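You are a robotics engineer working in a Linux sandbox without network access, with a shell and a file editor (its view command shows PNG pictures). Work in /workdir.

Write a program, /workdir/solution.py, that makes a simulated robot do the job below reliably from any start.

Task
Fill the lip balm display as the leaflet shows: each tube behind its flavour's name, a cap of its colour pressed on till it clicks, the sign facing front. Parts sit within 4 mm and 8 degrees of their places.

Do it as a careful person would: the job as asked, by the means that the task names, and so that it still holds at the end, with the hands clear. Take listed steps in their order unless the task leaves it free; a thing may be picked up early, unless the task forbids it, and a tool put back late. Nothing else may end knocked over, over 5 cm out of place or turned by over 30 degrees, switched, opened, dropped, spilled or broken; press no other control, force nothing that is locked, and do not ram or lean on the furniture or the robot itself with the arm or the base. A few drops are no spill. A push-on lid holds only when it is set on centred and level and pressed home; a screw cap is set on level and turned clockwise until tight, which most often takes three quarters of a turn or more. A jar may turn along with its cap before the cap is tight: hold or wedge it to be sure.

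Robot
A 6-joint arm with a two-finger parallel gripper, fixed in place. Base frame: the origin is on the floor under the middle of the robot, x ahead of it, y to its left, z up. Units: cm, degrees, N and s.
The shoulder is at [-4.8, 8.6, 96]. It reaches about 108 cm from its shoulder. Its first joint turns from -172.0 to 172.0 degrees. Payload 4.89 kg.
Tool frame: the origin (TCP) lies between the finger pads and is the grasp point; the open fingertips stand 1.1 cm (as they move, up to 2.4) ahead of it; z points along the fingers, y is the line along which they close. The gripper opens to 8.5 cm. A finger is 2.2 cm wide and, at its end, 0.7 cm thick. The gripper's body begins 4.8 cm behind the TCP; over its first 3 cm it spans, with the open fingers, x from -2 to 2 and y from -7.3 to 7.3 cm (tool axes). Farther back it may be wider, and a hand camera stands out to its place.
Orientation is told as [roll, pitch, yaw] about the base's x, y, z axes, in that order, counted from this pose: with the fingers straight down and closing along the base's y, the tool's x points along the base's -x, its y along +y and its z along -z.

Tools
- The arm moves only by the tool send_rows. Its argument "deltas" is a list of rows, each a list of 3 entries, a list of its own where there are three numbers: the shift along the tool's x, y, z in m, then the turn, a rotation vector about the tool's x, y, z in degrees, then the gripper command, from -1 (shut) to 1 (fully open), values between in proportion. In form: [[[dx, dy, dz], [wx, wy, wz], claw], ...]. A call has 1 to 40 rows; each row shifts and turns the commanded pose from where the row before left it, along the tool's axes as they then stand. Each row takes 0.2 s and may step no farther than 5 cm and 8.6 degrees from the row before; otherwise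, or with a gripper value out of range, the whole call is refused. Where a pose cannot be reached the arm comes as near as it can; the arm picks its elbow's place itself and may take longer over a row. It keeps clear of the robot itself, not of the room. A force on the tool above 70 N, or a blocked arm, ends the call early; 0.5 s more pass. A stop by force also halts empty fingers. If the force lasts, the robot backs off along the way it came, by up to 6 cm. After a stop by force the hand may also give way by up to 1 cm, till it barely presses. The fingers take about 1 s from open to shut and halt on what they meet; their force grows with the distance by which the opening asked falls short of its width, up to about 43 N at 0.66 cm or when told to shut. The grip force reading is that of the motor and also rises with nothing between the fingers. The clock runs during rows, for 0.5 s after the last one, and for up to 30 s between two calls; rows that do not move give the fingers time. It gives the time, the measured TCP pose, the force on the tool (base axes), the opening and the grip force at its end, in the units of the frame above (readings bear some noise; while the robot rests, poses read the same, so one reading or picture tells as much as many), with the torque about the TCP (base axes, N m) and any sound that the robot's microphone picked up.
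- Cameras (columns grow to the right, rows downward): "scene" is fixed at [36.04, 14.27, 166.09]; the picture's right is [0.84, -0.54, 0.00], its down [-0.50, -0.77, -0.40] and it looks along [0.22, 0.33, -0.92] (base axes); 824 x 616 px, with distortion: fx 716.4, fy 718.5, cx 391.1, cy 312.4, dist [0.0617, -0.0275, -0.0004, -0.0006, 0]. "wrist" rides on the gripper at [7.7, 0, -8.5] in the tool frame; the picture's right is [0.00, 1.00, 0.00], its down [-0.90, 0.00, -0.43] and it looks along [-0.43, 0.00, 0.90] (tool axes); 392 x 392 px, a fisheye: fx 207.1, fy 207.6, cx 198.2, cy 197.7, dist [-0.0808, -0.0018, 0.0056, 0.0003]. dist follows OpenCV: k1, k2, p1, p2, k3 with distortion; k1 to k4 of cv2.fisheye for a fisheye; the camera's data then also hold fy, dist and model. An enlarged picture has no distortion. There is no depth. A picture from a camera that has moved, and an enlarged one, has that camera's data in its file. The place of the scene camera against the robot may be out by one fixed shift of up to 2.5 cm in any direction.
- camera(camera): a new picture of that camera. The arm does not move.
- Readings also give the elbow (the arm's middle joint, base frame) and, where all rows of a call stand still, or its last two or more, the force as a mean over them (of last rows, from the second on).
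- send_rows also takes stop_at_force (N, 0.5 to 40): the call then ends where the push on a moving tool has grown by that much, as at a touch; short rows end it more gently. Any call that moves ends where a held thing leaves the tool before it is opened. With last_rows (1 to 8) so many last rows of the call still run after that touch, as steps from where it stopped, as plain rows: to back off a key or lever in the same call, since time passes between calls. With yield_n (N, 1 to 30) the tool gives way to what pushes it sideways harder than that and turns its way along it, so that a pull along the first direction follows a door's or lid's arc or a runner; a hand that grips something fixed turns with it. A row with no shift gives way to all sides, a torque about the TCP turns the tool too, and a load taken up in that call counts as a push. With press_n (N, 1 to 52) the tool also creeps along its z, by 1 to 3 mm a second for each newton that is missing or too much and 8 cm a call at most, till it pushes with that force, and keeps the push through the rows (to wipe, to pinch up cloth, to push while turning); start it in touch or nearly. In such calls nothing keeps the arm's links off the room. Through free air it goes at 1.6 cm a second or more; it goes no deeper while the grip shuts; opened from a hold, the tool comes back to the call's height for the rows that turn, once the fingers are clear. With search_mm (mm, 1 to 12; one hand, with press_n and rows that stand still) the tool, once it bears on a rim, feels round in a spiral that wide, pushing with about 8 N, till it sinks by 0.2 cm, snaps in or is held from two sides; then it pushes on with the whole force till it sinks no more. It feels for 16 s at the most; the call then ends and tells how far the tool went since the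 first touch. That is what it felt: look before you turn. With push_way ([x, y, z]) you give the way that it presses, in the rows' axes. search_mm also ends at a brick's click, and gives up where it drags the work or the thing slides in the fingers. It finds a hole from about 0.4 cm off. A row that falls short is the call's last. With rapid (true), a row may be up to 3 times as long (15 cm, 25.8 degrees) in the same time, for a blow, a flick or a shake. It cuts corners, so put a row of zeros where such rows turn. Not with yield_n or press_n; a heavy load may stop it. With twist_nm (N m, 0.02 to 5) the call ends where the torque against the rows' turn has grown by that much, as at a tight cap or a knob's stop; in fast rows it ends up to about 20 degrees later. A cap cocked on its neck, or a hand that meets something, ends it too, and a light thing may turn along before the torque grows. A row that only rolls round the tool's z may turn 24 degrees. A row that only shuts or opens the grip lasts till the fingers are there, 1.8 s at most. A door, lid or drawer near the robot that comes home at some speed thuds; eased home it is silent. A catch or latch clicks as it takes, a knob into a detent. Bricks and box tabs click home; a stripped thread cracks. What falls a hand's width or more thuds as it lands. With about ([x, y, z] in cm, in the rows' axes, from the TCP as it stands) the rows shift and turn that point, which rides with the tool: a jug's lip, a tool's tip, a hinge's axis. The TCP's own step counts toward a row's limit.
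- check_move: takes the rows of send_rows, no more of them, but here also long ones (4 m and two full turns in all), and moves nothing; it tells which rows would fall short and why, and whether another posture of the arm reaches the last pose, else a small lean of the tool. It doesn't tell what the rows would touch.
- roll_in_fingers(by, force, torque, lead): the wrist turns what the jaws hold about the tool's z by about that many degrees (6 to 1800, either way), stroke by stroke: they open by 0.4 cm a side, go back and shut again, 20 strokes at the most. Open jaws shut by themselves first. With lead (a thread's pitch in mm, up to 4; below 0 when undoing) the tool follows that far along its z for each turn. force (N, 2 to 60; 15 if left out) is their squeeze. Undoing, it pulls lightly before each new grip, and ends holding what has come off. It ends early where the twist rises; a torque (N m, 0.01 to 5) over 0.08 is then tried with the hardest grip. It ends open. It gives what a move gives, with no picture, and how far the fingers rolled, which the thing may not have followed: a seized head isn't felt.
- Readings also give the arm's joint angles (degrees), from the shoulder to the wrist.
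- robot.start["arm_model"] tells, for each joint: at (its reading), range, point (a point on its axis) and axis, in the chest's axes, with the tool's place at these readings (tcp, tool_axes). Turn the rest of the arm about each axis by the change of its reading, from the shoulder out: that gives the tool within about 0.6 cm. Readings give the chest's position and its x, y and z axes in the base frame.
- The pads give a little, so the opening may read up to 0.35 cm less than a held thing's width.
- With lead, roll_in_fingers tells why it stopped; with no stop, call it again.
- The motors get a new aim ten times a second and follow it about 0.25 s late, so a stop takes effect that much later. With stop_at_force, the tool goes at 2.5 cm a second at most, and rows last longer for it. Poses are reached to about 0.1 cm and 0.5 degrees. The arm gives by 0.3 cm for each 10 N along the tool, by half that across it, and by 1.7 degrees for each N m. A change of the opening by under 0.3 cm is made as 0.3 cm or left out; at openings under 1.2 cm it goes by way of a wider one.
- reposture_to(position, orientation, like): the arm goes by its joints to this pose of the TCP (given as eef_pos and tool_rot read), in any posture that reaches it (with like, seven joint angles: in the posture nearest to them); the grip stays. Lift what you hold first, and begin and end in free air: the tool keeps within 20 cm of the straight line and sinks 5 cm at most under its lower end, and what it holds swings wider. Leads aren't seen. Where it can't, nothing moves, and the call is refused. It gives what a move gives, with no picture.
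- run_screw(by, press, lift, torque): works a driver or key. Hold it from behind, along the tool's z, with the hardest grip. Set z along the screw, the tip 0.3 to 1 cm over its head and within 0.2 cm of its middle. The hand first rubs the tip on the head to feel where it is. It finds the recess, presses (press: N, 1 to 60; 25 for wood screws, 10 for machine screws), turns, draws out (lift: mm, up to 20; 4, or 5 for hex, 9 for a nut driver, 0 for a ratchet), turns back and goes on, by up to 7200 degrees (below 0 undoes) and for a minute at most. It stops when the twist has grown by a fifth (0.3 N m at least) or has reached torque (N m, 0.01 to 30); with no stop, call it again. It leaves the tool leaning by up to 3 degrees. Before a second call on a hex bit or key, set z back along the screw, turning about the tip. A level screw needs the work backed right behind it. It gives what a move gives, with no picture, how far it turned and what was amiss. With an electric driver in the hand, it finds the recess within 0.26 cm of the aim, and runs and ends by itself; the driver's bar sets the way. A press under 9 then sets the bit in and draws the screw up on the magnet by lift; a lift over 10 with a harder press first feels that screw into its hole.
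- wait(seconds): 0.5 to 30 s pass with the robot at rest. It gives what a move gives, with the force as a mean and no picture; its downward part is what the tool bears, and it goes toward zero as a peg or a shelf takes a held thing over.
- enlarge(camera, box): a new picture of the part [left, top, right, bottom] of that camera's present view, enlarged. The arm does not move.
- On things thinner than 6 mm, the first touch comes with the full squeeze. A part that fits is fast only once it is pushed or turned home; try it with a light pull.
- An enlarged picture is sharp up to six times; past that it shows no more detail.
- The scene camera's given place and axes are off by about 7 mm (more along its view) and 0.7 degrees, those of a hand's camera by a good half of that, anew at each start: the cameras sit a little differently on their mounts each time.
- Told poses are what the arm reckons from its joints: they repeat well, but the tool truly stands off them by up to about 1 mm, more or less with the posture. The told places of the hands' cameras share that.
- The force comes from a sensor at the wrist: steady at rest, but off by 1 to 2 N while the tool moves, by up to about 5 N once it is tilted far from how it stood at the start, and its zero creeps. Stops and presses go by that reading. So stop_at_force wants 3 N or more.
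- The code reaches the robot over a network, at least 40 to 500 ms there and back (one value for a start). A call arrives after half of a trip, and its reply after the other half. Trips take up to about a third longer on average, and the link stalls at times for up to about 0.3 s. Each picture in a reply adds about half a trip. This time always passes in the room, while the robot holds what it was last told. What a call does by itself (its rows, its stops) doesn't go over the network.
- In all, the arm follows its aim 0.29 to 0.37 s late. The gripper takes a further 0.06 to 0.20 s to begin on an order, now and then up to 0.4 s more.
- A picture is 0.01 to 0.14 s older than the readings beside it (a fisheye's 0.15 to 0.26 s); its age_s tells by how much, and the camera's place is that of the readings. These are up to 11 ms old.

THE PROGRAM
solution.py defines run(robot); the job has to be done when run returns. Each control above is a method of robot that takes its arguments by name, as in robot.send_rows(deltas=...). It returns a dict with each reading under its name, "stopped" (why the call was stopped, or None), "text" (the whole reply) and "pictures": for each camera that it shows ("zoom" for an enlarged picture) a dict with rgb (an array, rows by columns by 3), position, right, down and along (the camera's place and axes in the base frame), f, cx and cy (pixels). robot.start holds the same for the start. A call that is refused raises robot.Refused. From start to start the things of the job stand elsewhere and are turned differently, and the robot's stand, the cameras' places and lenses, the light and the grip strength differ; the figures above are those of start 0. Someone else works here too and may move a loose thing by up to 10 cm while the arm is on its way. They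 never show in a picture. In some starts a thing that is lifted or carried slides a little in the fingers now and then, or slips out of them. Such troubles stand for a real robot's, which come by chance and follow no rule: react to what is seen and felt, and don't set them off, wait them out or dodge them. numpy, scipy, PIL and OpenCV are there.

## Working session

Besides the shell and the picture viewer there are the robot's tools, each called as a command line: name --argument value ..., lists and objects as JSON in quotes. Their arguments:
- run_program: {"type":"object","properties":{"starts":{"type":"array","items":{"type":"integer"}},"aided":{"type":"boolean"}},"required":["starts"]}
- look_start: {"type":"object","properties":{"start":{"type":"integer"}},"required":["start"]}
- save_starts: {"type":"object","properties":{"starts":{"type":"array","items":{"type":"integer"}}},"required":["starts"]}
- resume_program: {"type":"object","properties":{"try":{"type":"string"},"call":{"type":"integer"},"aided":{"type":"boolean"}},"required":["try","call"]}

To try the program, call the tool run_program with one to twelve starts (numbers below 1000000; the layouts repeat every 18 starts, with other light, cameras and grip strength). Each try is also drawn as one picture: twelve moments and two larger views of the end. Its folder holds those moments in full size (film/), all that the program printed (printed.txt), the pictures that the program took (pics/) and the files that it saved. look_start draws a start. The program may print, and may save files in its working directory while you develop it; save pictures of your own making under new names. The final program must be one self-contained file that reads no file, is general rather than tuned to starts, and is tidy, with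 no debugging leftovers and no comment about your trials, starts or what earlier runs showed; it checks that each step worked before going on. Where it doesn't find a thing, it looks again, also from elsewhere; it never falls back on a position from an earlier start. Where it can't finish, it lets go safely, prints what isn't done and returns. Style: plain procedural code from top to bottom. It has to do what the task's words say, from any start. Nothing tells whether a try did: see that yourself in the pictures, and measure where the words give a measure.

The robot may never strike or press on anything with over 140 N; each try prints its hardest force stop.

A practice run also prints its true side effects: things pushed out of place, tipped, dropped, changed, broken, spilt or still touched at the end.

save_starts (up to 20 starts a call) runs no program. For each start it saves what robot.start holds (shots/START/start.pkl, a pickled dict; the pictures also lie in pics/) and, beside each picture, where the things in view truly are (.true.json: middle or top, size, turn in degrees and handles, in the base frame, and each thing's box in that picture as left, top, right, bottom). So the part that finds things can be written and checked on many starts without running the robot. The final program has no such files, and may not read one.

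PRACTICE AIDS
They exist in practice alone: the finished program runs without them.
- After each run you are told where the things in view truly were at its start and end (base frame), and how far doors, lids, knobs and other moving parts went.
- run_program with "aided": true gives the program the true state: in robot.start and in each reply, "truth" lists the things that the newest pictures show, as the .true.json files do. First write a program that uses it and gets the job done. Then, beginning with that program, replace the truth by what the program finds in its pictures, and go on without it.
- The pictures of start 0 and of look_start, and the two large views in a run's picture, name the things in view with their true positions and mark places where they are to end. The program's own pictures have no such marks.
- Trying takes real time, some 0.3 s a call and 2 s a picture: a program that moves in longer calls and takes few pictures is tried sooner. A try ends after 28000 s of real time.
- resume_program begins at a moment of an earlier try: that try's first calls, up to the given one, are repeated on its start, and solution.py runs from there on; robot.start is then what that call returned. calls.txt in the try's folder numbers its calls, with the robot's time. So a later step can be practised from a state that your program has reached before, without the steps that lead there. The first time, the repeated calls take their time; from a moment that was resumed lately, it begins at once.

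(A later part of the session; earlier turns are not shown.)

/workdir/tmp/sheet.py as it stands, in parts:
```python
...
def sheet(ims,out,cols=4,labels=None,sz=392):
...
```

View /workdir/tmp/s.png

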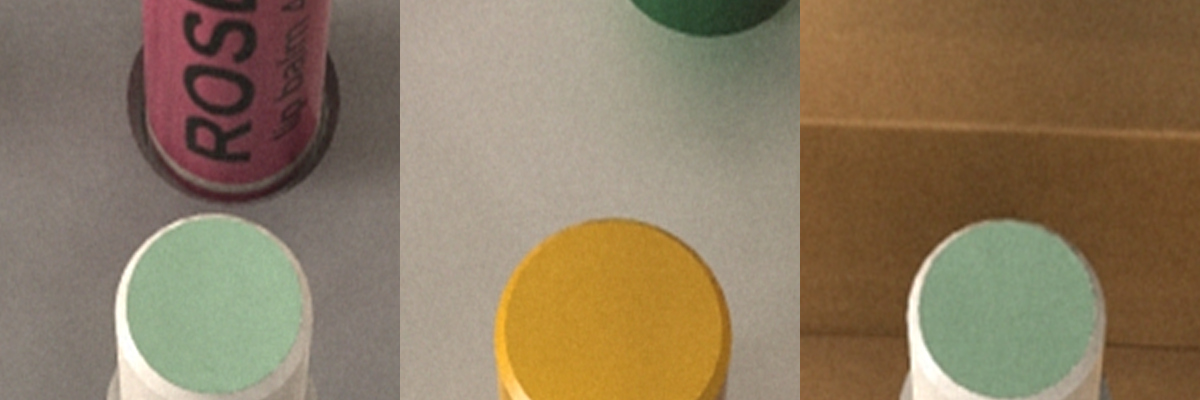

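```bash
cd /workdir && ls -la . tmp runs && cat tmp/base2.py && cat tmp/sheet.py
```

```text
.:
total 32
drwxr-xr-x  7 agent agent 4096 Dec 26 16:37 .
drwxr-xr-x 22 root  root  4096 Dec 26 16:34 ..
drwxr-xr-x  2 agent agent 4096 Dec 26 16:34 pics
drwxr-xr-x 12 agent agent 4096 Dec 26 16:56 runs
drwxr-xr-x 20 agent agent 4096 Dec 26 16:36 shots
-rw-r--r--  1 agent agent 3976 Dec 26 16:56 solution.py
drwxr-xr-x  3 agent agent 4096 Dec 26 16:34 start0
drwxr-xr-x  2 agent agent 4096 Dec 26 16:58 tmp

runs:
total 48
drwxr-xr-x 12 agent agent 4096 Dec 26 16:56 .
drwxr-xr-x  7 agent agent 4096 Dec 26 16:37 ..
drwxr-xr-x  3 agent agent 4096 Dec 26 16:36 002_start1
drwxr-xr-x  4 agent agent 4096 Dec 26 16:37 003_start7
drwxr-xr-x  4 agent agent 4096 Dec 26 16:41 004_start7
drwxr-xr-x  4 agent agent 4096 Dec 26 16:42 005_start7
drwxr-xr-x  4 agent agent 4096 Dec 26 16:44 006_start7
drwxr-xr-x  4 agent agent 4096 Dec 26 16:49 007_start0
drwxr-xr-x  4 agent agent 4096 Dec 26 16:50 007_start14
drwxr-xr-x  4 agent agent 4096 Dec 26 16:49 007_start3
drwxr-xr-x  4 agent agent 4096 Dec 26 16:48 007_start4
drwxr-xr-x  4 agent agent 4096 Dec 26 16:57 008_start7

tmp:
total 4848
drwxr-xr-x 2 agent agent   4096 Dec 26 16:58 .
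drwxr-xr-x 7 agent agent   4096 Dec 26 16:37 ..
-rw-r--r-- 1 agent agent   2870 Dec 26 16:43 base.py
-rw-r--r-- 1 agent agent   2825 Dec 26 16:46 base2.py
-rw-r--r-- 1 agent agent   1340 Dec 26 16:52 chk.py
-rw-r--r-- 1 agent agent    650 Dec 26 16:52 chk2.py
-rw-r--r-- 1 agent agent   4505 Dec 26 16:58 dims.py
-rw-r--r-- 1 agent agent 877316 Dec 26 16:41 g4.png
-rw-r--r-- 1 agent agent 874248 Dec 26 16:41 g7.png
-rw-r--r-- 1 agent agent   1531 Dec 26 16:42 geo.py
-rw-r--r-- 1 agent agent    208 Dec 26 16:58 he7.npy
-rw-r--r-- 1 agent agent 618391 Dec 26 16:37 m0.jpg
-rw-r--r-- 1 agent agent 654987 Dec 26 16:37 m1.jpg
-rw-r--r-- 1 agent agent 645237 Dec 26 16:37 m2.jpg
-rw-r--r-- 1 agent agent   1255 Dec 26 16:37 mont.py
-rw-r--r-- 1 agent agent 263488 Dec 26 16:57 s.jpg
-rw-r--r-- 1 agent agent 450351 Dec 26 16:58 s.png
-rw-r--r-- 1 agent agent 519765 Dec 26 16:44 s1.jpg
-rw-r--r-- 1 agent agent    884 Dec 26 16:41 sheet.py
import numpy as np, pickle, json
from scipy.spatial.transform import Rotation as Rot
R0=np.diag([-1.,1,-1])
S={}
def Rz(a): return Rot.from_euler('z',a,degrees=True).as_matrix()
def pose(r):
    return np.array(r['eef_pos'],float), Rot.from_euler('xyz',r['tool_rot'],degrees=True).as_matrix()@R0
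def claw(w): return float(np.clip(w/8.5*2-1,-1,1))
def send(rows,**kw):
    r=S['robot'].send_rows(deltas=rows,**kw); S['r']=r
    return r
def move(p,yaw,w=None,step=4.,tilt=0,hold=0,**kw):
    if w is not None: S['w']=w
    p0,Ra=S['cmd'] if S.get('cmd') else pose(S['r'])
    y0=Rot.from_matrix(Ra@R0).as_euler('xyz',degrees=True)[2]; y0+=360*round((S['yaw']-y0)/360)
    Rb=Rz(yaw)@Rot.from_euler('y',tilt,degrees=True).as_matrix()@R0
    ta=Rot.from_matrix(Rz(-y0)@Ra@R0).as_rotvec(); tb=np.radians([0,tilt,0])
    p=np.array(p,float)
    n=int(max(1,np.ceil(np.linalg.norm(p-p0)/step),np.ceil(np.hypot(yaw-y0,np.degrees(np.linalg.norm(ta-tb)))/8)))
    rows=[];pk,Rk=p0,Ra
    for k in range(1,n+1):
        s=k/n
        pn=p0+(p-p0)*s; Rn=Rz(y0+(yaw-y0)*s)@Rot.from_rotvec(ta+(tb-ta)*s).as_matrix()@R0
        rows.append([(Rk.T@(pn-pk)/100).tolist(),Rot.from_matrix(Rk.T@Rn).as_rotvec(degrees=True).tolist(),claw(S['w'])])
        pk,Rk=pn,Rn
    rows+=[[[0,0,0],[0,0,0],claw(S['w'])]]*hold
    S['yaw']=yaw
    for i in range(0,len(rows),40):
        r=send(rows[i:i+40],**kw)
    q,Rq=pose(r)
    S['cmd']=None if (r['stopped'] or 'press_n' in kw) else (p,Rb)
    ex={k:v for k,v in r.items() if k not in ('stopped', 'text', 'time_s', 'eef_pos', 'tool_rot', 'contact_force', 'ft_torque', 'opening', 'gripper_force', 'joint angles', 'elbow', "joints allow a turn about the tool's z of", 'chest position', 'chest axes', 'truth', 'pictures')}
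    S['ex']=ex
    if r['stopped'] and 'force on the tool changed' not in r['stopped'] or set(ex)-{'mean force'}: print('      !',r['stopped'],ex,r['eef_pos'])
    return r
def init(robot):
    S.update(robot=robot,r=robot.start,w=robot.start['opening'],yaw=robot.start['tool_rot'][2],shots=[])
def shot(box=None,cam='wrist',tag=''):
    rb=S['robot']
    r=rb.camera(camera=cam) if box is None else rb.enlarge(camera=cam,box=[float(b) for b in box])
    p=list(r['pictures'].values())[0]
    S['shots'].append(dict(tag=tag,pic=p,r={k:v for k,v in S['r'].items() if k!='pictures'},truth=r.get('truth'),keys=list(r.keys())))
    return p
def aim(P,zoom,tag=''):
    p,R=pose(S['r'])
    c=R.T@(np.array(P)-p)-np.array([7.7,0,-8.5])
    v=np.array([c[1],c@[-.9023,0,-.4311],c@[-.4311,0,.9023]])
    th=np.arctan2(np.hypot(v[0],v[1]),v[2]); d=th*(1-.0808*th**2)*207.3/np.hypot(v[0],v[1])
    u=np.array([198.2,197.7])+v[:2]*d; h=196/zoom
    u=np.clip(u,h,392-h)
    return shot([u[0]-h,u[1]-h,u[0]+h,u[1]+h],tag=tag)
def done():
    pickle.dump(S['shots'],open('shots.pkl','wb'))
import sys,pickle,numpy as np
from PIL import Image,ImageDraw
def sheet(ims,out,cols=4,labels=None,sz=392):
    rows=(len(ims)+cols-1)//cols
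    M=Image.new('RGB',(sz*cols,sz*rows))
    for i,a in enumerate(ims):
        im=Image.fromarray(np.ascontiguousarray(a)) if not isinstance(a,Image.Image) else a.copy()
        s=sz/max(im.size)
        if s!=1: im=im.resize((int(im.size[0]*s),int(im.size[1]*s)),Image.LANCZOS)
        ImageDraw.Draw(im).text((3,3),str(labels[i] if labels else i),fill=(255,255,0),font_size=14,stroke_width=1,stroke_fill=(0,0,0))
        M.paste(im,(sz*(i%cols),sz*(i//cols)))
    M.save(out,quality=92)
if __name__=='__main__':
    sh=pickle.load(open(sys.argv[1],'rb'))
    a,b=int(sys.argv[2]),int(sys.argv[3])
    sheet([s['pic']['rgb'] for s in sh[a:b]],'tmp/s.jpg',labels=[f"{i} {sh[i]['tag']} f{sh[i]['pic']['f']}" for i in range(a,min(b,len(sh)))])
```

```bash
cd /workdir && cat tmp/dims.py && cat tmp/geo.py && python3 -c "
import pickle
s=pickle.load(open('shots/0/start.pkl','rb'))
for k,v in s.items():
    if k=='pictures':
        for c,p in v.items(): print(c,{a:(b if a!='rgb' else b.shape) for a,b in p.items()})
    else: print(k,v)
"
```

```text
import pickle,numpy as np,cv2,sys
from scipy.optimize import least_squares
from scipy.spatial.transform import Rotation as Rot
from scipy import ndimage as ni
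np.set_printoptions(suppress=True,linewidth=200,precision=3)
Rz=lambda a:Rot.from_euler('z',a,degrees=True).as_matrix()
s4=pickle.load(open('runs/004_start7/shots.pkl','rb'));s8=pickle.load(open('runs/008_start7/shots.pkl','rb'));s6=pickle.load(open('runs/006_start7/shots.pkl','rb'))
def cam(p,he):
    M=np.array([p['right'],p['down'],p['along']]).T
    u,_,v=np.linalg.svd(M);M=u@v
    return np.array(p['position'])+M@he[:3],M@Rot.from_rotvec(he[3:6]).as_matrix()
def proj(p,X,he):
    c,M=cam(p,he);v=(X-c)@M
    return v[...,:2]/v[...,2:]*p['f']+[p['cx'],p['cy']]
def seg(a,b,n): 
    a,b=np.array(a,float),np.array(b,float);t=(np.arange(n)[:,None]+.5)/n; return a+(b-a)*t,np.tile((b-a)/np.linalg.norm(b-a),(n,1))
def circ(c,r,n,a0=0,a1=2*np.pi):
    a=a0+(a1-a0)*(np.arange(n)+.5)/n;return np.array(c)+r*np.c_[np.cos(a),np.sin(a),0*a],np.c_[-np.sin(a),np.cos(a),0*a]
def strength(p,sig=.8):
    L=np.sqrt(p['rgb'].astype(np.float32));L=cv2.GaussianBlur(L,(0,0),sig)
    return cv2.Sobel(L,cv2.CV_32F,1,0)/8,cv2.Sobel(L,cv2.CV_32F,0,1)/8
def match(p,U,N,r):
    gx,gy=strength(p);k=np.arange(-r,r+.01,.25);Q=(U[:,None]+N[:,None]*k[:,None]).astype(np.float32)
    g=np.linalg.norm(cv2.remap(gx,Q,None,cv2.INTER_CUBIC)*N[:,None,:1]+cv2.remap(gy,Q,None,cv2.INTER_CUBIC)*N[:,None,1:],axis=2)
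    j=g.argmax(1);ok=(j>0)&(j<len(k)-1)&(g.max(1)>.15)&(U.min(1)>3)&(U.max(1)<388)
    return U+N*k[j][:,None],ok
def solve(pics,model,q,he,rs,prior=None):
    for r in rs:
        ob=[]
        for i,p in enumerate(pics):
            X,T=model(q,i);U=proj(p,X,he(q));D=proj(p,X+.01*T,he(q))-U;N=np.c_[-D[:,1],D[:,0]]/np.linalg.norm(D,axis=1)[:,None]
            ob.append((*match(p,U,N,r*p['f']/300),N))
        f=lambda q:np.concatenate([(((proj(p,model(q,i)[0],he(q))-V)*N).sum(1))[ok] for i,(p,(V,ok,N)) in enumerate(zip(pics,ob))]+([prior(q)] if prior else []))
        s=least_squares(f,q,loss='cauchy',f_scale=.3);q=s.x
    print('med',np.median(abs(s.fun)),len(s.fun));return q
def disp(q,i):
    px,y0,py,z0,dz,r,zc,w,sl,sw,sy,zt,yb,ye=q[10:]
    E=[]
    for k in range(3):
        for x in(-px,0,px):E.append(circ([x,y0+k*py,z0+k*dz-zc],r,20))
        E.append(seg([-7,ye+k*py,z0+k*dz],[7,ye+k*py,z0+k*dz],20))
        for x in(-w,w):E.append(seg([x,-7.8+k*4.4,z0+k*dz],[x,-5.5+k*4.4,z0+k*dz],6))
    for y in(sy-sw,sy+sw,yb,ye+3*py):E.append(seg([-6,y,zt],[6,y,zt],20))
    for x in(-sl,sl):E.append(seg([x,sy-.25,zt],[x,sy+.25,zt],6))
    for x in(-w,w):E.append(seg([x,5.3,zt],[x,7.9,zt],6))
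    X,T=[np.concatenate(a) for a in zip(*E)];R=Rz(q[9]);return X@R.T+q[6:9],T@R.T
if __name__=='__main__':
    pics=[s['pic'] for s in s4[2:8]]+[s['pic'] for s in s8[:5]]
    q=np.r_[-.178,-.286,.49,np.radians([.222,.037,.247]),66.2,39.9,74,-77.7,5,-5.9,4.4,3,1.2,.82,.1,8,6.6,.4,6.6,8.5,8.1,-8.1]
    q=solve(pics,disp,q,lambda q:q[:6],(3,2,1.2,.8),lambda q:np.r_[q[8]-74,q[21]-8.5,q[22]+q[23]]*300)
    print(q[:3],np.degrees(q[3:6]),q[6:10]);print(dict(zip('px,y0,py,z0,dz,r,zc,w,sl,sw,sy,zt,yb,ye'.split(','),q[10:].round(3).tolist())))
    np.save('tmp/he7.npy',q[:10])
    from PIL import Image
    he=q[:6]
    ims=[]
    for p,P,top in((s4[13]['pic'],[54.4,60,74.5],6.2),(s4[19]['pic'],[53.6,19.8,74.4],1.8),(s6[19]['pic'],[68,45.4,77.8],6.2)):
        if top>3:
            m=lambda q,i:tuple(np.concatenate(a) for a in zip(circ([q[0],q[1],P[2]+top],q[2],60)))
            c=solve([p],m,np.r_[P[:2],.58],lambda q:he,(1.2,.8,.5))
        else:
            m=lambda q,i:circ([q[0],q[1],P[2]+top],q[2],60)
            c=solve([p],m,np.r_[P[:2],.72],lambda q:he,(1.2,.8,.5))
        print(c)
        e=cam(p,he)[0]-np.r_[c[:2],0];a=np.arctan2(e[1],e[0]);d=np.array([np.cos(a),np.sin(a),0]);n=np.array([-d[1],d[0],0])
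        g=np.arange(-1.2,1.2,.006)
        X=np.r_[c[:2],P[2]+top]+g[:,None,None]*d+g[None,:,None]*n
        ims.append(cv2.remap(p['rgb'],proj(p,X,he).astype(np.float32),None,cv2.INTER_CUBIC))
        for r in((.75,.65) if top>3 else (.8,)):
            h=np.arange(0,top+.01,.05);X=np.r_[c[:2],P[2]]+r*d+h[:,None]*[0,0,1]
            v=cv2.remap(p['rgb'],proj(p,X,he).astype(np.float32)[None],None,cv2.INTER_LINEAR)[0].astype(float)
            gr=np.linalg.norm(np.diff(v,axis=0),axis=1);print(r,[(round(h[i]+.025,2),int(gr[i])) for i in range(len(gr)) if gr[i]>14])
    Image.fromarray(np.hstack(ims)).save('tmp/s.png')
import pickle,numpy as np,cv2
from scipy.optimize import least_squares
from scipy.spatial.transform import Rotation as Rot
from scipy import ndimage as ni
sh=pickle.load(open('runs/004_start7/shots.pkl','rb'))
def cam(p):
    M=np.array([p['right'],p['down'],p['along']]).T
    u,_,v=np.linalg.svd(M); return np.array(p['position']),u@v
def proj(p,X,he=np.zeros(6)):
    c,M=cam(p); c=c+M@he[:3]; M=M@Rot.from_rotvec(he[3:]).as_matrix()
    v=(X-c)@M
    return v[...,:2]/v[...,2:]*p['f']+[p['cx'],p['cy']]
Rz=lambda a:Rot.from_euler('z',a,degrees=True).as_matrix()
H=np.array([[x,y,z] for y,z in((-5.85,77),(-1.35,78.5),(3.15,80)) for x in(-5,0,5)])
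W=H@Rz(-77).T+[66.2,39.9,0]
obs=[]
for i in range(2,8):
    p=sh[i]['pic'];g=p['rgb'].astype(float).mean(2)
    U=proj(p,W);o=[]
    for u in U:
        x,y=np.round(u).astype(int);h=17
        pa=g[y-h:y+h+1,x-h:x+h+1]
        th=(np.percentile(pa,70)*0.5+np.percentile(pa,8)*.5)
        l,n=ni.label(pa<th)
        k=np.argmax([((l==j)[8:-8,8:-8]).sum() for j in range(1,n+1)])+1
        c=ni.center_of_mass(l==k);o.append([x-h+c[1],y-h+c[0]])
    obs.append(np.array(o)); print(i,(np.array(o)-U).mean(0))
def res(q):
    X=q[6:].reshape(9,3)
    return np.concatenate([(proj(sh[i+2]['pic'],X,q[:6])-obs[i]).ravel() for i in range(6)]+[q[:3]*.5])
s=least_squares(res,np.r_[np.zeros(6),W.ravel()])
print(s.x[:3],np.degrees(s.x[3:6]),np.sqrt((s.fun**2).mean()))
X=s.x[6:].reshape(9,3); print(((X-[66.2,39.9,0])@Rz(-77)).round(2))
print(s.fun[:-3].reshape(6,9,2).mean(1).round(2))
stopped None
text time_s: 0.0
eef_pos: [24.91, 45.24, 104.11]
tool_rot: [0.0, -0.1, 0.1]
contact_force: [0.0, 0.0, 0.0]
ft_torque: [0.0, 0.0, 0.0]
opening: 8.53
gripper_force: 0.0
joint angles: [51.5, -0.9, 0.0, 106.0, 105.1, 90.0, 51.4]
elbow: [5.0, -0.1, 138.5]
chest position: [-0.01, 0.0, 95.99]
chest axes: [[1.0, 0.0004, 0.0], [-0.0004, 1.0, 0.0], [0.0, 0.0, 1.0]]
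time_s 0.0
eef_pos [24.91, 45.24, 104.11]
tool_rot [0.0, -0.1, 0.1]
contact_force [0.0, 0.0, 0.0]
ft_torque [0.0, 0.0, 0.0]
opening 8.53
gripper_force 0.0
joint angles [51.5, -0.9, 0.0, 106.0, 105.1, 90.0, 51.4]
elbow [5.0, -0.1, 138.5]
chest position [-0.01, 0.0, 95.99]
chest axes [[1.0, 0.0004, 0.0], [-0.0004, 1.0, 0.0], [0.0, 0.0, 1.0]]
scene {'position': array([ 36.04,  14.27, 166.09]), 'right': array([ 0.8392, -0.5438,  0.    ]), 'down': array([-0.4994, -0.7707, -0.3958]), 'along': array([ 0.2153,  0.3322, -0.9183]), 'f': 716.4, 'cx': 391.1, 'cy': 312.4, 'fy': 718.5, 'dist': array([ 0.0617, -0.0275, -0.0004, -0.0006,  0.    ]), 'model': 'radial', 'age_s': 0.081, 'rgb': (616, 824, 3)}
wrist {'position': array([ 17.19,  45.3 , 112.5 ]), 'right': array([-1.1e-03,  1.0e+00,  2.0e-04]), 'down': array([9.023e-01, 9.000e-04, 4.311e-01]), 'along': array([ 4.311e-01,  7.000e-04, -9.023e-01]), 'f': 207.1, 'cx': 198.2, 'cy': 197.7, 'fy': 207.6, 'dist': array([-0.0808, -0.0018,  0.0056,  0.0003]), 'model': 'fisheye', 'age_s': 0.253, 'rgb': (392, 392, 3)}
arm_model {'at': [51.46, -0.95, 0.0, 106.01, 105.12, 90.04, 51.39], 'range': [[-170.0, 170.0], [-95.0, 112.0], [0.0, 0.0], [2.0, 164.0], [-66.0, 273.0], [-170.0, 170.0], [-175.0, 175.0]], 'point': [[6.0, 0.0, 0.0], [-4.79, 8.6, 0.0], [-4.79, 8.6, 0.0], [5.02, -0.11, 42.49], [28.6, 29.5, 32.31], [18.66, 37.41, 32.31], [24.91, 45.23, 22.32]], 'axis': [[0.0, 0.0, 1.0], [-0.7822, 0.623, 0.0], [0.0, 0.0, 0.0], [-0.7822, 0.623, 0.0], [0.7822, -0.623, 0.0], [-0.623, -0.7822, -0.0009], [0.0011, 0.0003, -1.0]], 'slides': [False, False, False, False, False, False, False], 'tcp': [24.92, 45.24, 8.11], 'tool_axes': [[-1.0, -0.0013, -0.0011], [-0.0013, 1.0, 0.0003], [0.0011, 0.0003, -1.0]]}
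```

View /workdir/start0/pics/000_scene.png

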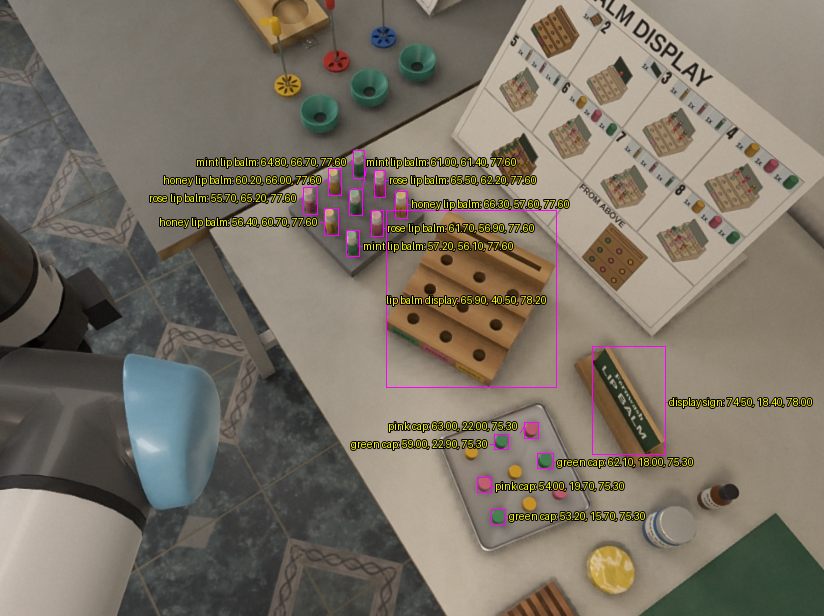

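```bash
cd /workdir && python3 tmp/sheet.py runs/004_start7/shots.pkl 0 24 && cat solution.py | tail -30; ls runs/007_start3 runs/007_start3/pics | head -30
```

```text
    c=R.T@(np.array(P)-p)-np.array([7.7,0,-8.5])
    v=np.array([c[1],c@[-.9023,0,-.4311],c@[-.4311,0,.9023]])
    th=np.arctan2(np.hypot(v[0],v[1]),v[2]); d=th*(1-.0808*th**2)*207.3/np.hypot(v[0],v[1])
    u=np.array([198.2,197.7])+v[:2]*d; h=196/zoom
    u=np.clip(u,h,392-h)
    return shot([u[0]-h,u[1]-h,u[0]+h,u[1]+h],tag=tag)
def done():
    pickle.dump(S['shots'],open('shots.pkl','wb'))
def run(robot):
    init(robot)
    move([62,38,92],0,2.8,hold=3)
    c=claw(2.8)
    def t(name,rows,**kw):
        r=send(rows,**kw); print(name,r['eef_pos'],r['tool_rot'])
    Z=[[0,0,0],[0,0,0],c]
    for i in range(10): t('wig y.02',[[[.004,.004,0],[0,0,0],c],[[-.004,-.004+.0002,0],[0,0,0],c],Z])
    for i in range(10): t('wig x.02',[[[.004,.004,0],[0,0,0],c],[[-.004+.0002,-.004,0],[0,0,0],c],Z])
    for i in range(8): t('zwig y.02',[[[0,0,-.005],[0,0,0],c],[[0,.0002,.005],[0,0,0],c],Z])
    for i in range(8): t('zwig x.02',[[[0,0,-.005],[0,0,0],c],[[.0002,0,.005],[0,0,0],c],Z])
    for i in range(6): t('down',[[[0,0,.002],[0,0,0],c]],stop_at_force=4)
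    S['cmd']=None
    D=np.array([66.2,39.9,0]); dy=13-0.7
    L=lambda x,y,z: D+Rz(dy-90)@[x,y,z]
    for a in (0,90):
        move(L(0,-1.5,92),dy+a); move(L(0,-1.5,86),dy+a,hold=2); aim(L(0,-1.5,78.2),6,'hole')
    move(L(0,-1.5,92),dy)
    move(L(0,6.2,88),dy,hold=2); aim(L(0,-1.5,78.2),6,'hole'); aim(L(6,6.6,82.5),4,'slot'); aim(L(-6,6.6,82.5),4,'slot')
    move(L(0,0,95),dy); move([45,20,90],60,2.7,hold=2)
    shot(cam='scene'); shot([420,250,760,590],cam='scene')
    done()
runs/007_start3:
calls.txt
film
film.png
pics
printed.txt
shots.pkl
solution.py

runs/007_start3/pics:
000_scene.json
000_scene.png
000_wrist.json
000_wrist.png
003_wrist.json
003_wrist.png
004_zoom.json
004_zoom.png
006_zoom.json
006_zoom.png
007_zoom.json
007_zoom.png
008_zoom.json
008_zoom.png
010_zoom.json
010_zoom.png
013_zoom.json
013_zoom.png
016_zoom.json
016_zoom.png
```

View /workdir/tmp/s.jpg

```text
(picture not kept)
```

```bash
cd /workdir && python3 - <<'E'
import pickle,sys
sys.path.insert(0,'tmp')
from sheet import sheet
sh=pickle.load(open('runs/006_start7/shots.pkl','rb'))
idx=[1,3,5,7,9,11,13,15,17,19,21,23,25,27,29,31]
sheet([sh[i]['pic']['rgb'] for i in idx],'tmp/s.jpg',labels=[f"{i} {sh[i]['tag']} f{sh[i]['pic']['f']} z{sh[i]['r']['eef_pos'][2]}" for i in idx])
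for k in range(18):
    s=pickle.load(open(f'shots/{k}/start.pkl','rb'))
    import json,glob
    t={}
    for f in glob.glob(f'shots/{k}/pics/*.true.json'):
        j=json.load(open(f))
        for o in (j if isinstance(j,list) else j.get('things',j)):
            t.setdefault(o['name'],[]).append(o)
    if k==0: print(t['lip balm display'])
    print(k,s['eef_pos'],s['tool_rot'],s['chest position'],[ (o.get('middle'),o.get('turn')) for o in t.get('lip balm display',[])[:1]],[ (o.get('middle'),o.get('turn')) for o in t.get('display sign',[])[:1]])
E
```

```text
[{'name': 'lip balm display', 'centre': [65.9, 40.5, 78.2], 'size': [16.0, 16.2, 8.5], 'yaw': -64.0, 'tilt': 0, 'foot_top_z': [74.0, 82.5], 'box': [139, 263, 221, 324]}, {'name': 'lip balm display', 'centre': [65.9, 40.5, 78.2], 'size': [16.0, 16.2, 8.5], 'yaw': -64.0, 'tilt': 0, 'foot_top_z': [74.0, 82.5], 'box': [386, 210, 556, 387]}]
0 [24.91, 45.24, 104.11] [0.0, -0.1, 0.1] [-0.01, 0.0, 95.99] [(None, None)] [(None, None)]
1 [55.92, -3.89, 110.32] [0.0, 0.0, 0.1] [-0.01, 0.0, 96.01] [(None, None)] [(None, None)]
2 [38.13, 34.96, 100.21] [0.0, 0.0, 0.0] [-0.0, 0.0, 95.99] [(None, None)] [(None, None)]
3 [28.58, 45.4, 102.92] [0.0, 0.0, 0.0] [0.01, -0.01, 95.99] [(None, None)] [(None, None)]
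4 [20.31, 54.45, 106.86] [0.0, 0.0, 0.0] [-0.02, -0.01, 96.01] [(None, None)] [(None, None)]
5 [63.77, -10.81, 102.57] [0.0, 0.0, 0.0] [0.01, -0.02, 96.0] [(None, None)] [(None, None)]
6 [54.14, 14.43, 102.39] [0.1, 0.0, 0.0] [-0.01, 0.01, 96.0] [(None, None)] [(None, None)]
7 [50.45, 29.55, 106.37] [0.1, 0.0, 0.0] [-0.01, 0.02, 95.98] [(None, None)] [(None, None)]
8 [52.96, 18.44, 108.91] [0.0, 0.0, 0.0] [-0.02, -0.0, 95.99] [(None, None)] [(None, None)]
9 [53.47, 16.82, 108.24] [0.0, 0.0, 0.2] [0.01, 0.01, 95.98] [(None, None)] [(None, None)]
10 [45.63, 42.79, 110.0] [0.0, 0.0, 0.0] [0.0, -0.0, 95.99] [(None, None)] [(None, None)]
11 [29.03, 38.15, 103.32] [0.0, 0.0, 0.1] [-0.01, -0.0, 96.01] [(None, None)] [(None, None)]
12 [52.49, 34.85, 101.7] [0.0, 0.1, 0.2] [0.01, 0.0, 95.99] [(None, None)] [(None, None)]
13 [55.22, 9.23, 104.73] [0.0, 0.0, 0.0] [0.0, -0.01, 95.99] [(None, None)] [(None, None)]
14 [23.61, 56.93, 107.27] [0.0, 0.0, 0.0] [-0.0, 0.02, 96.01] [(None, None)] [(None, None)]
15 [60.88, -3.54, 103.32] [-0.1, -0.1, 0.1] [0.0, -0.01, 96.0] [(None, None)] [(None, None)]
16 [53.74, 33.61, 103.6] [0.0, 0.0, 0.2] [0.01, 0.01, 96.0] [(None, None)] [(None, None)]
17 [37.52, 35.16, 100.11] [0.1, 0.0, 0.0] [0.02, -0.01, 95.99] [(None, None)] [(None, None)]
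```

View /workdir/tmp/s.jpg

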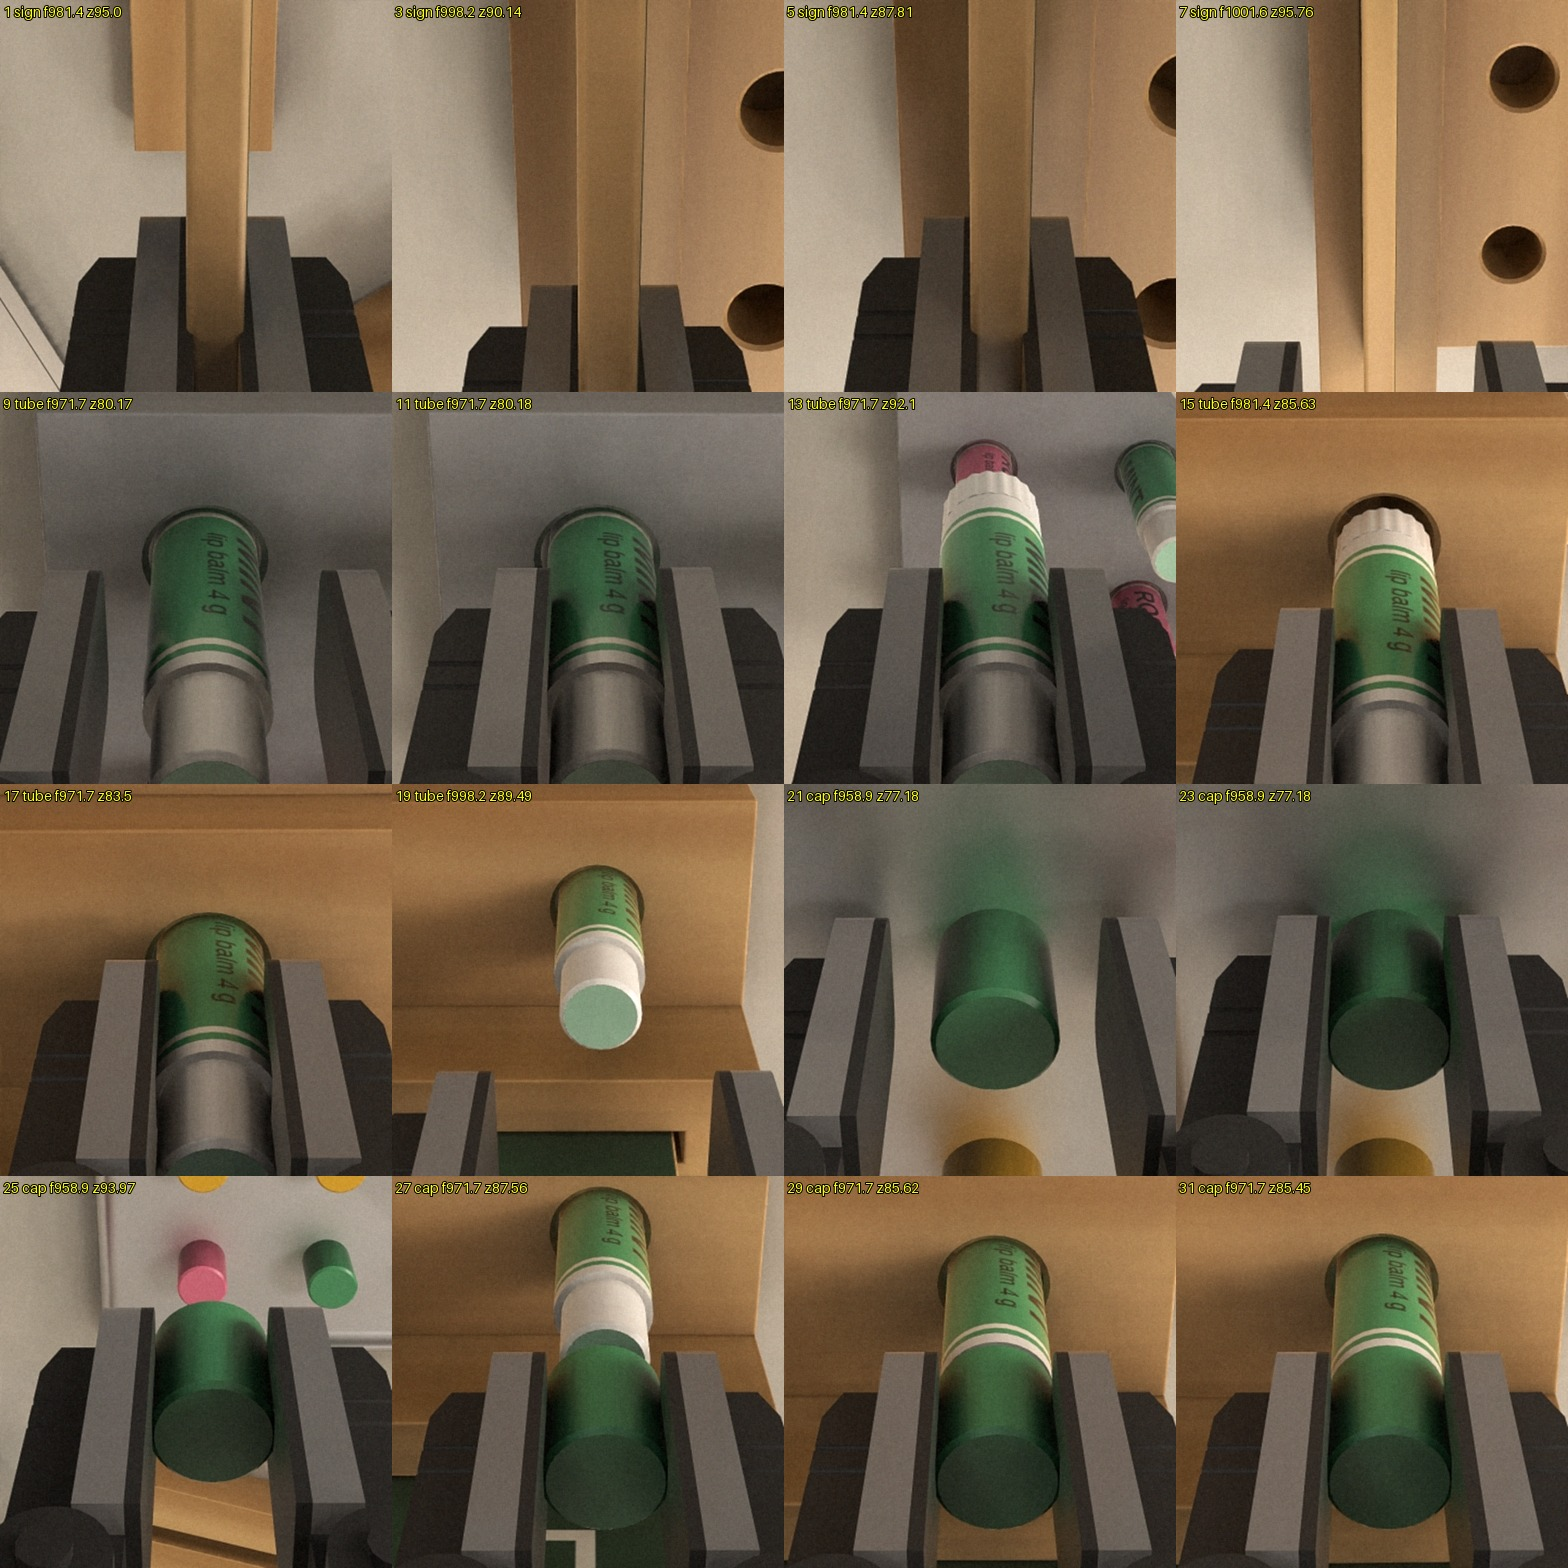

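```bash
cd /workdir && python3 - <<'E'
import pickle,sys,json,glob,numpy as np
sys.path.insert(0,'tmp')
from sheet import sheet
ims=[]
names=set()
for k in range(18):
    s=pickle.load(open(f'shots/{k}/start.pkl','rb'))
    ims.append(s['pictures']['scene']['rgb'])
    t={}
    for f in glob.glob(f'shots/{k}/pics/*.true.json'):
        j=json.load(open(f))
        for o in (j if isinstance(j,list) else j.get('things',j)):
            t.setdefault(o['name'],{})[tuple(o['centre'])]=o; names.add(o['name'])
    g=lambda n:[(o['centre'][:2],o['yaw']) for o in t.get(n,{}).values()]
    tub=np.array([c for n in t if n.endswith('lip balm') for c in t[n]]);cap=np.array([c for n in t if n.endswith(' cap') for c in t[n]])
    print(k,g('lip balm display'),g('display sign'),tub.mean(0).round()[:2] if len(tub) else '',cap.mean(0).round()[:2] if len(cap) else '')
print(names)
from PIL import Image
M=Image.new('RGB',(412*5,308*4))
for i,a in enumerate(ims): M.paste(Image.fromarray(a).resize((412,308),Image.LANCZOS),(412*(i%5),308*(i//5)))
M.save('tmp/s.jpg',quality=90)
E
```

```text
0 [([65.9, 40.5], -64.0)] [([74.5, 18.4], -99.0)] [61. 61.] [58. 20.]
1 [([66.5, 33.8], -89.0)] [([68.1, 12.9], -109.0)] [66. 53.] [48. 20.]
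2 [([70.6, 35.4], -104.0)] [([76.6, 15.1], -121.0)] [70. 56.] [56. 14.]
3 [([62.3, 34.6], 174.0)] [([64.8, 13.5], -113.0)] [43. 48.] [44. 16.]
4 [([76.1, 49.5], -83.0)] [([77.9, 30.4], -106.0)] [67. 68.] [58. 30.]
5 [([65.8, 41.1], -105.0)] [([73.2, 16.5], -105.0)] [67. 61.] [54. 19.]
6 [([64.3, 40.9], -110.0)] [([66.1, 19.1], -86.0)] [59. 60.] [51. 21.]
7 [([66.2, 39.9], -77.0)] [([70.0, 17.1], -115.0)] [54. 60.] [54. 21.]
8 [([72.0, 39.3], -102.0)] [([84.9, 16.9], -118.0)] [65. 59.] [68. 20.]
9 [([65.8, 46.5], -80.0)] [([70.7, 21.2], -87.0)] [49. 66.] [50. 27.]
10 [([64.8, 48.5], -81.0)] [([70.2, 26.8], -107.0)] [49. 69.] [53. 28.]
11 [([65.1, 45.7], -92.0)] [([67.0, 26.0], -73.0)] [56. 65.] [52. 27.]
12 [([62.0, 44.2], -88.0)] [([67.4, 25.7], -93.0)] [57. 61.] [47. 27.]
13 [([73.2, 43.1], -87.0)] [([72.2, 23.3], -64.0)] [54. 61.] [55. 22.]
14 [([76.9, 34.7], 78.0)] [([80.1, 15.4], -109.0)] [60. 55.] [59. 15.]
15 [([67.1, 40.9], -67.0)] [([79.4, 17.0], -102.0)] [64. 61.] [63. 19.]
16 [([64.1, 30.4], -90.0)] [([63.9, 10.9], -111.0)] [43. 45.] [44. 23.]
17 [([69.6, 31.1], -98.0)] [([73.4, 9.2], -84.0)] [76. 50.] [60. 10.]
{'rose lip balm', 'mint lip balm', 'display sign', 'green cap', 'pink cap', 'honey lip balm', 'lip balm display'}
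```

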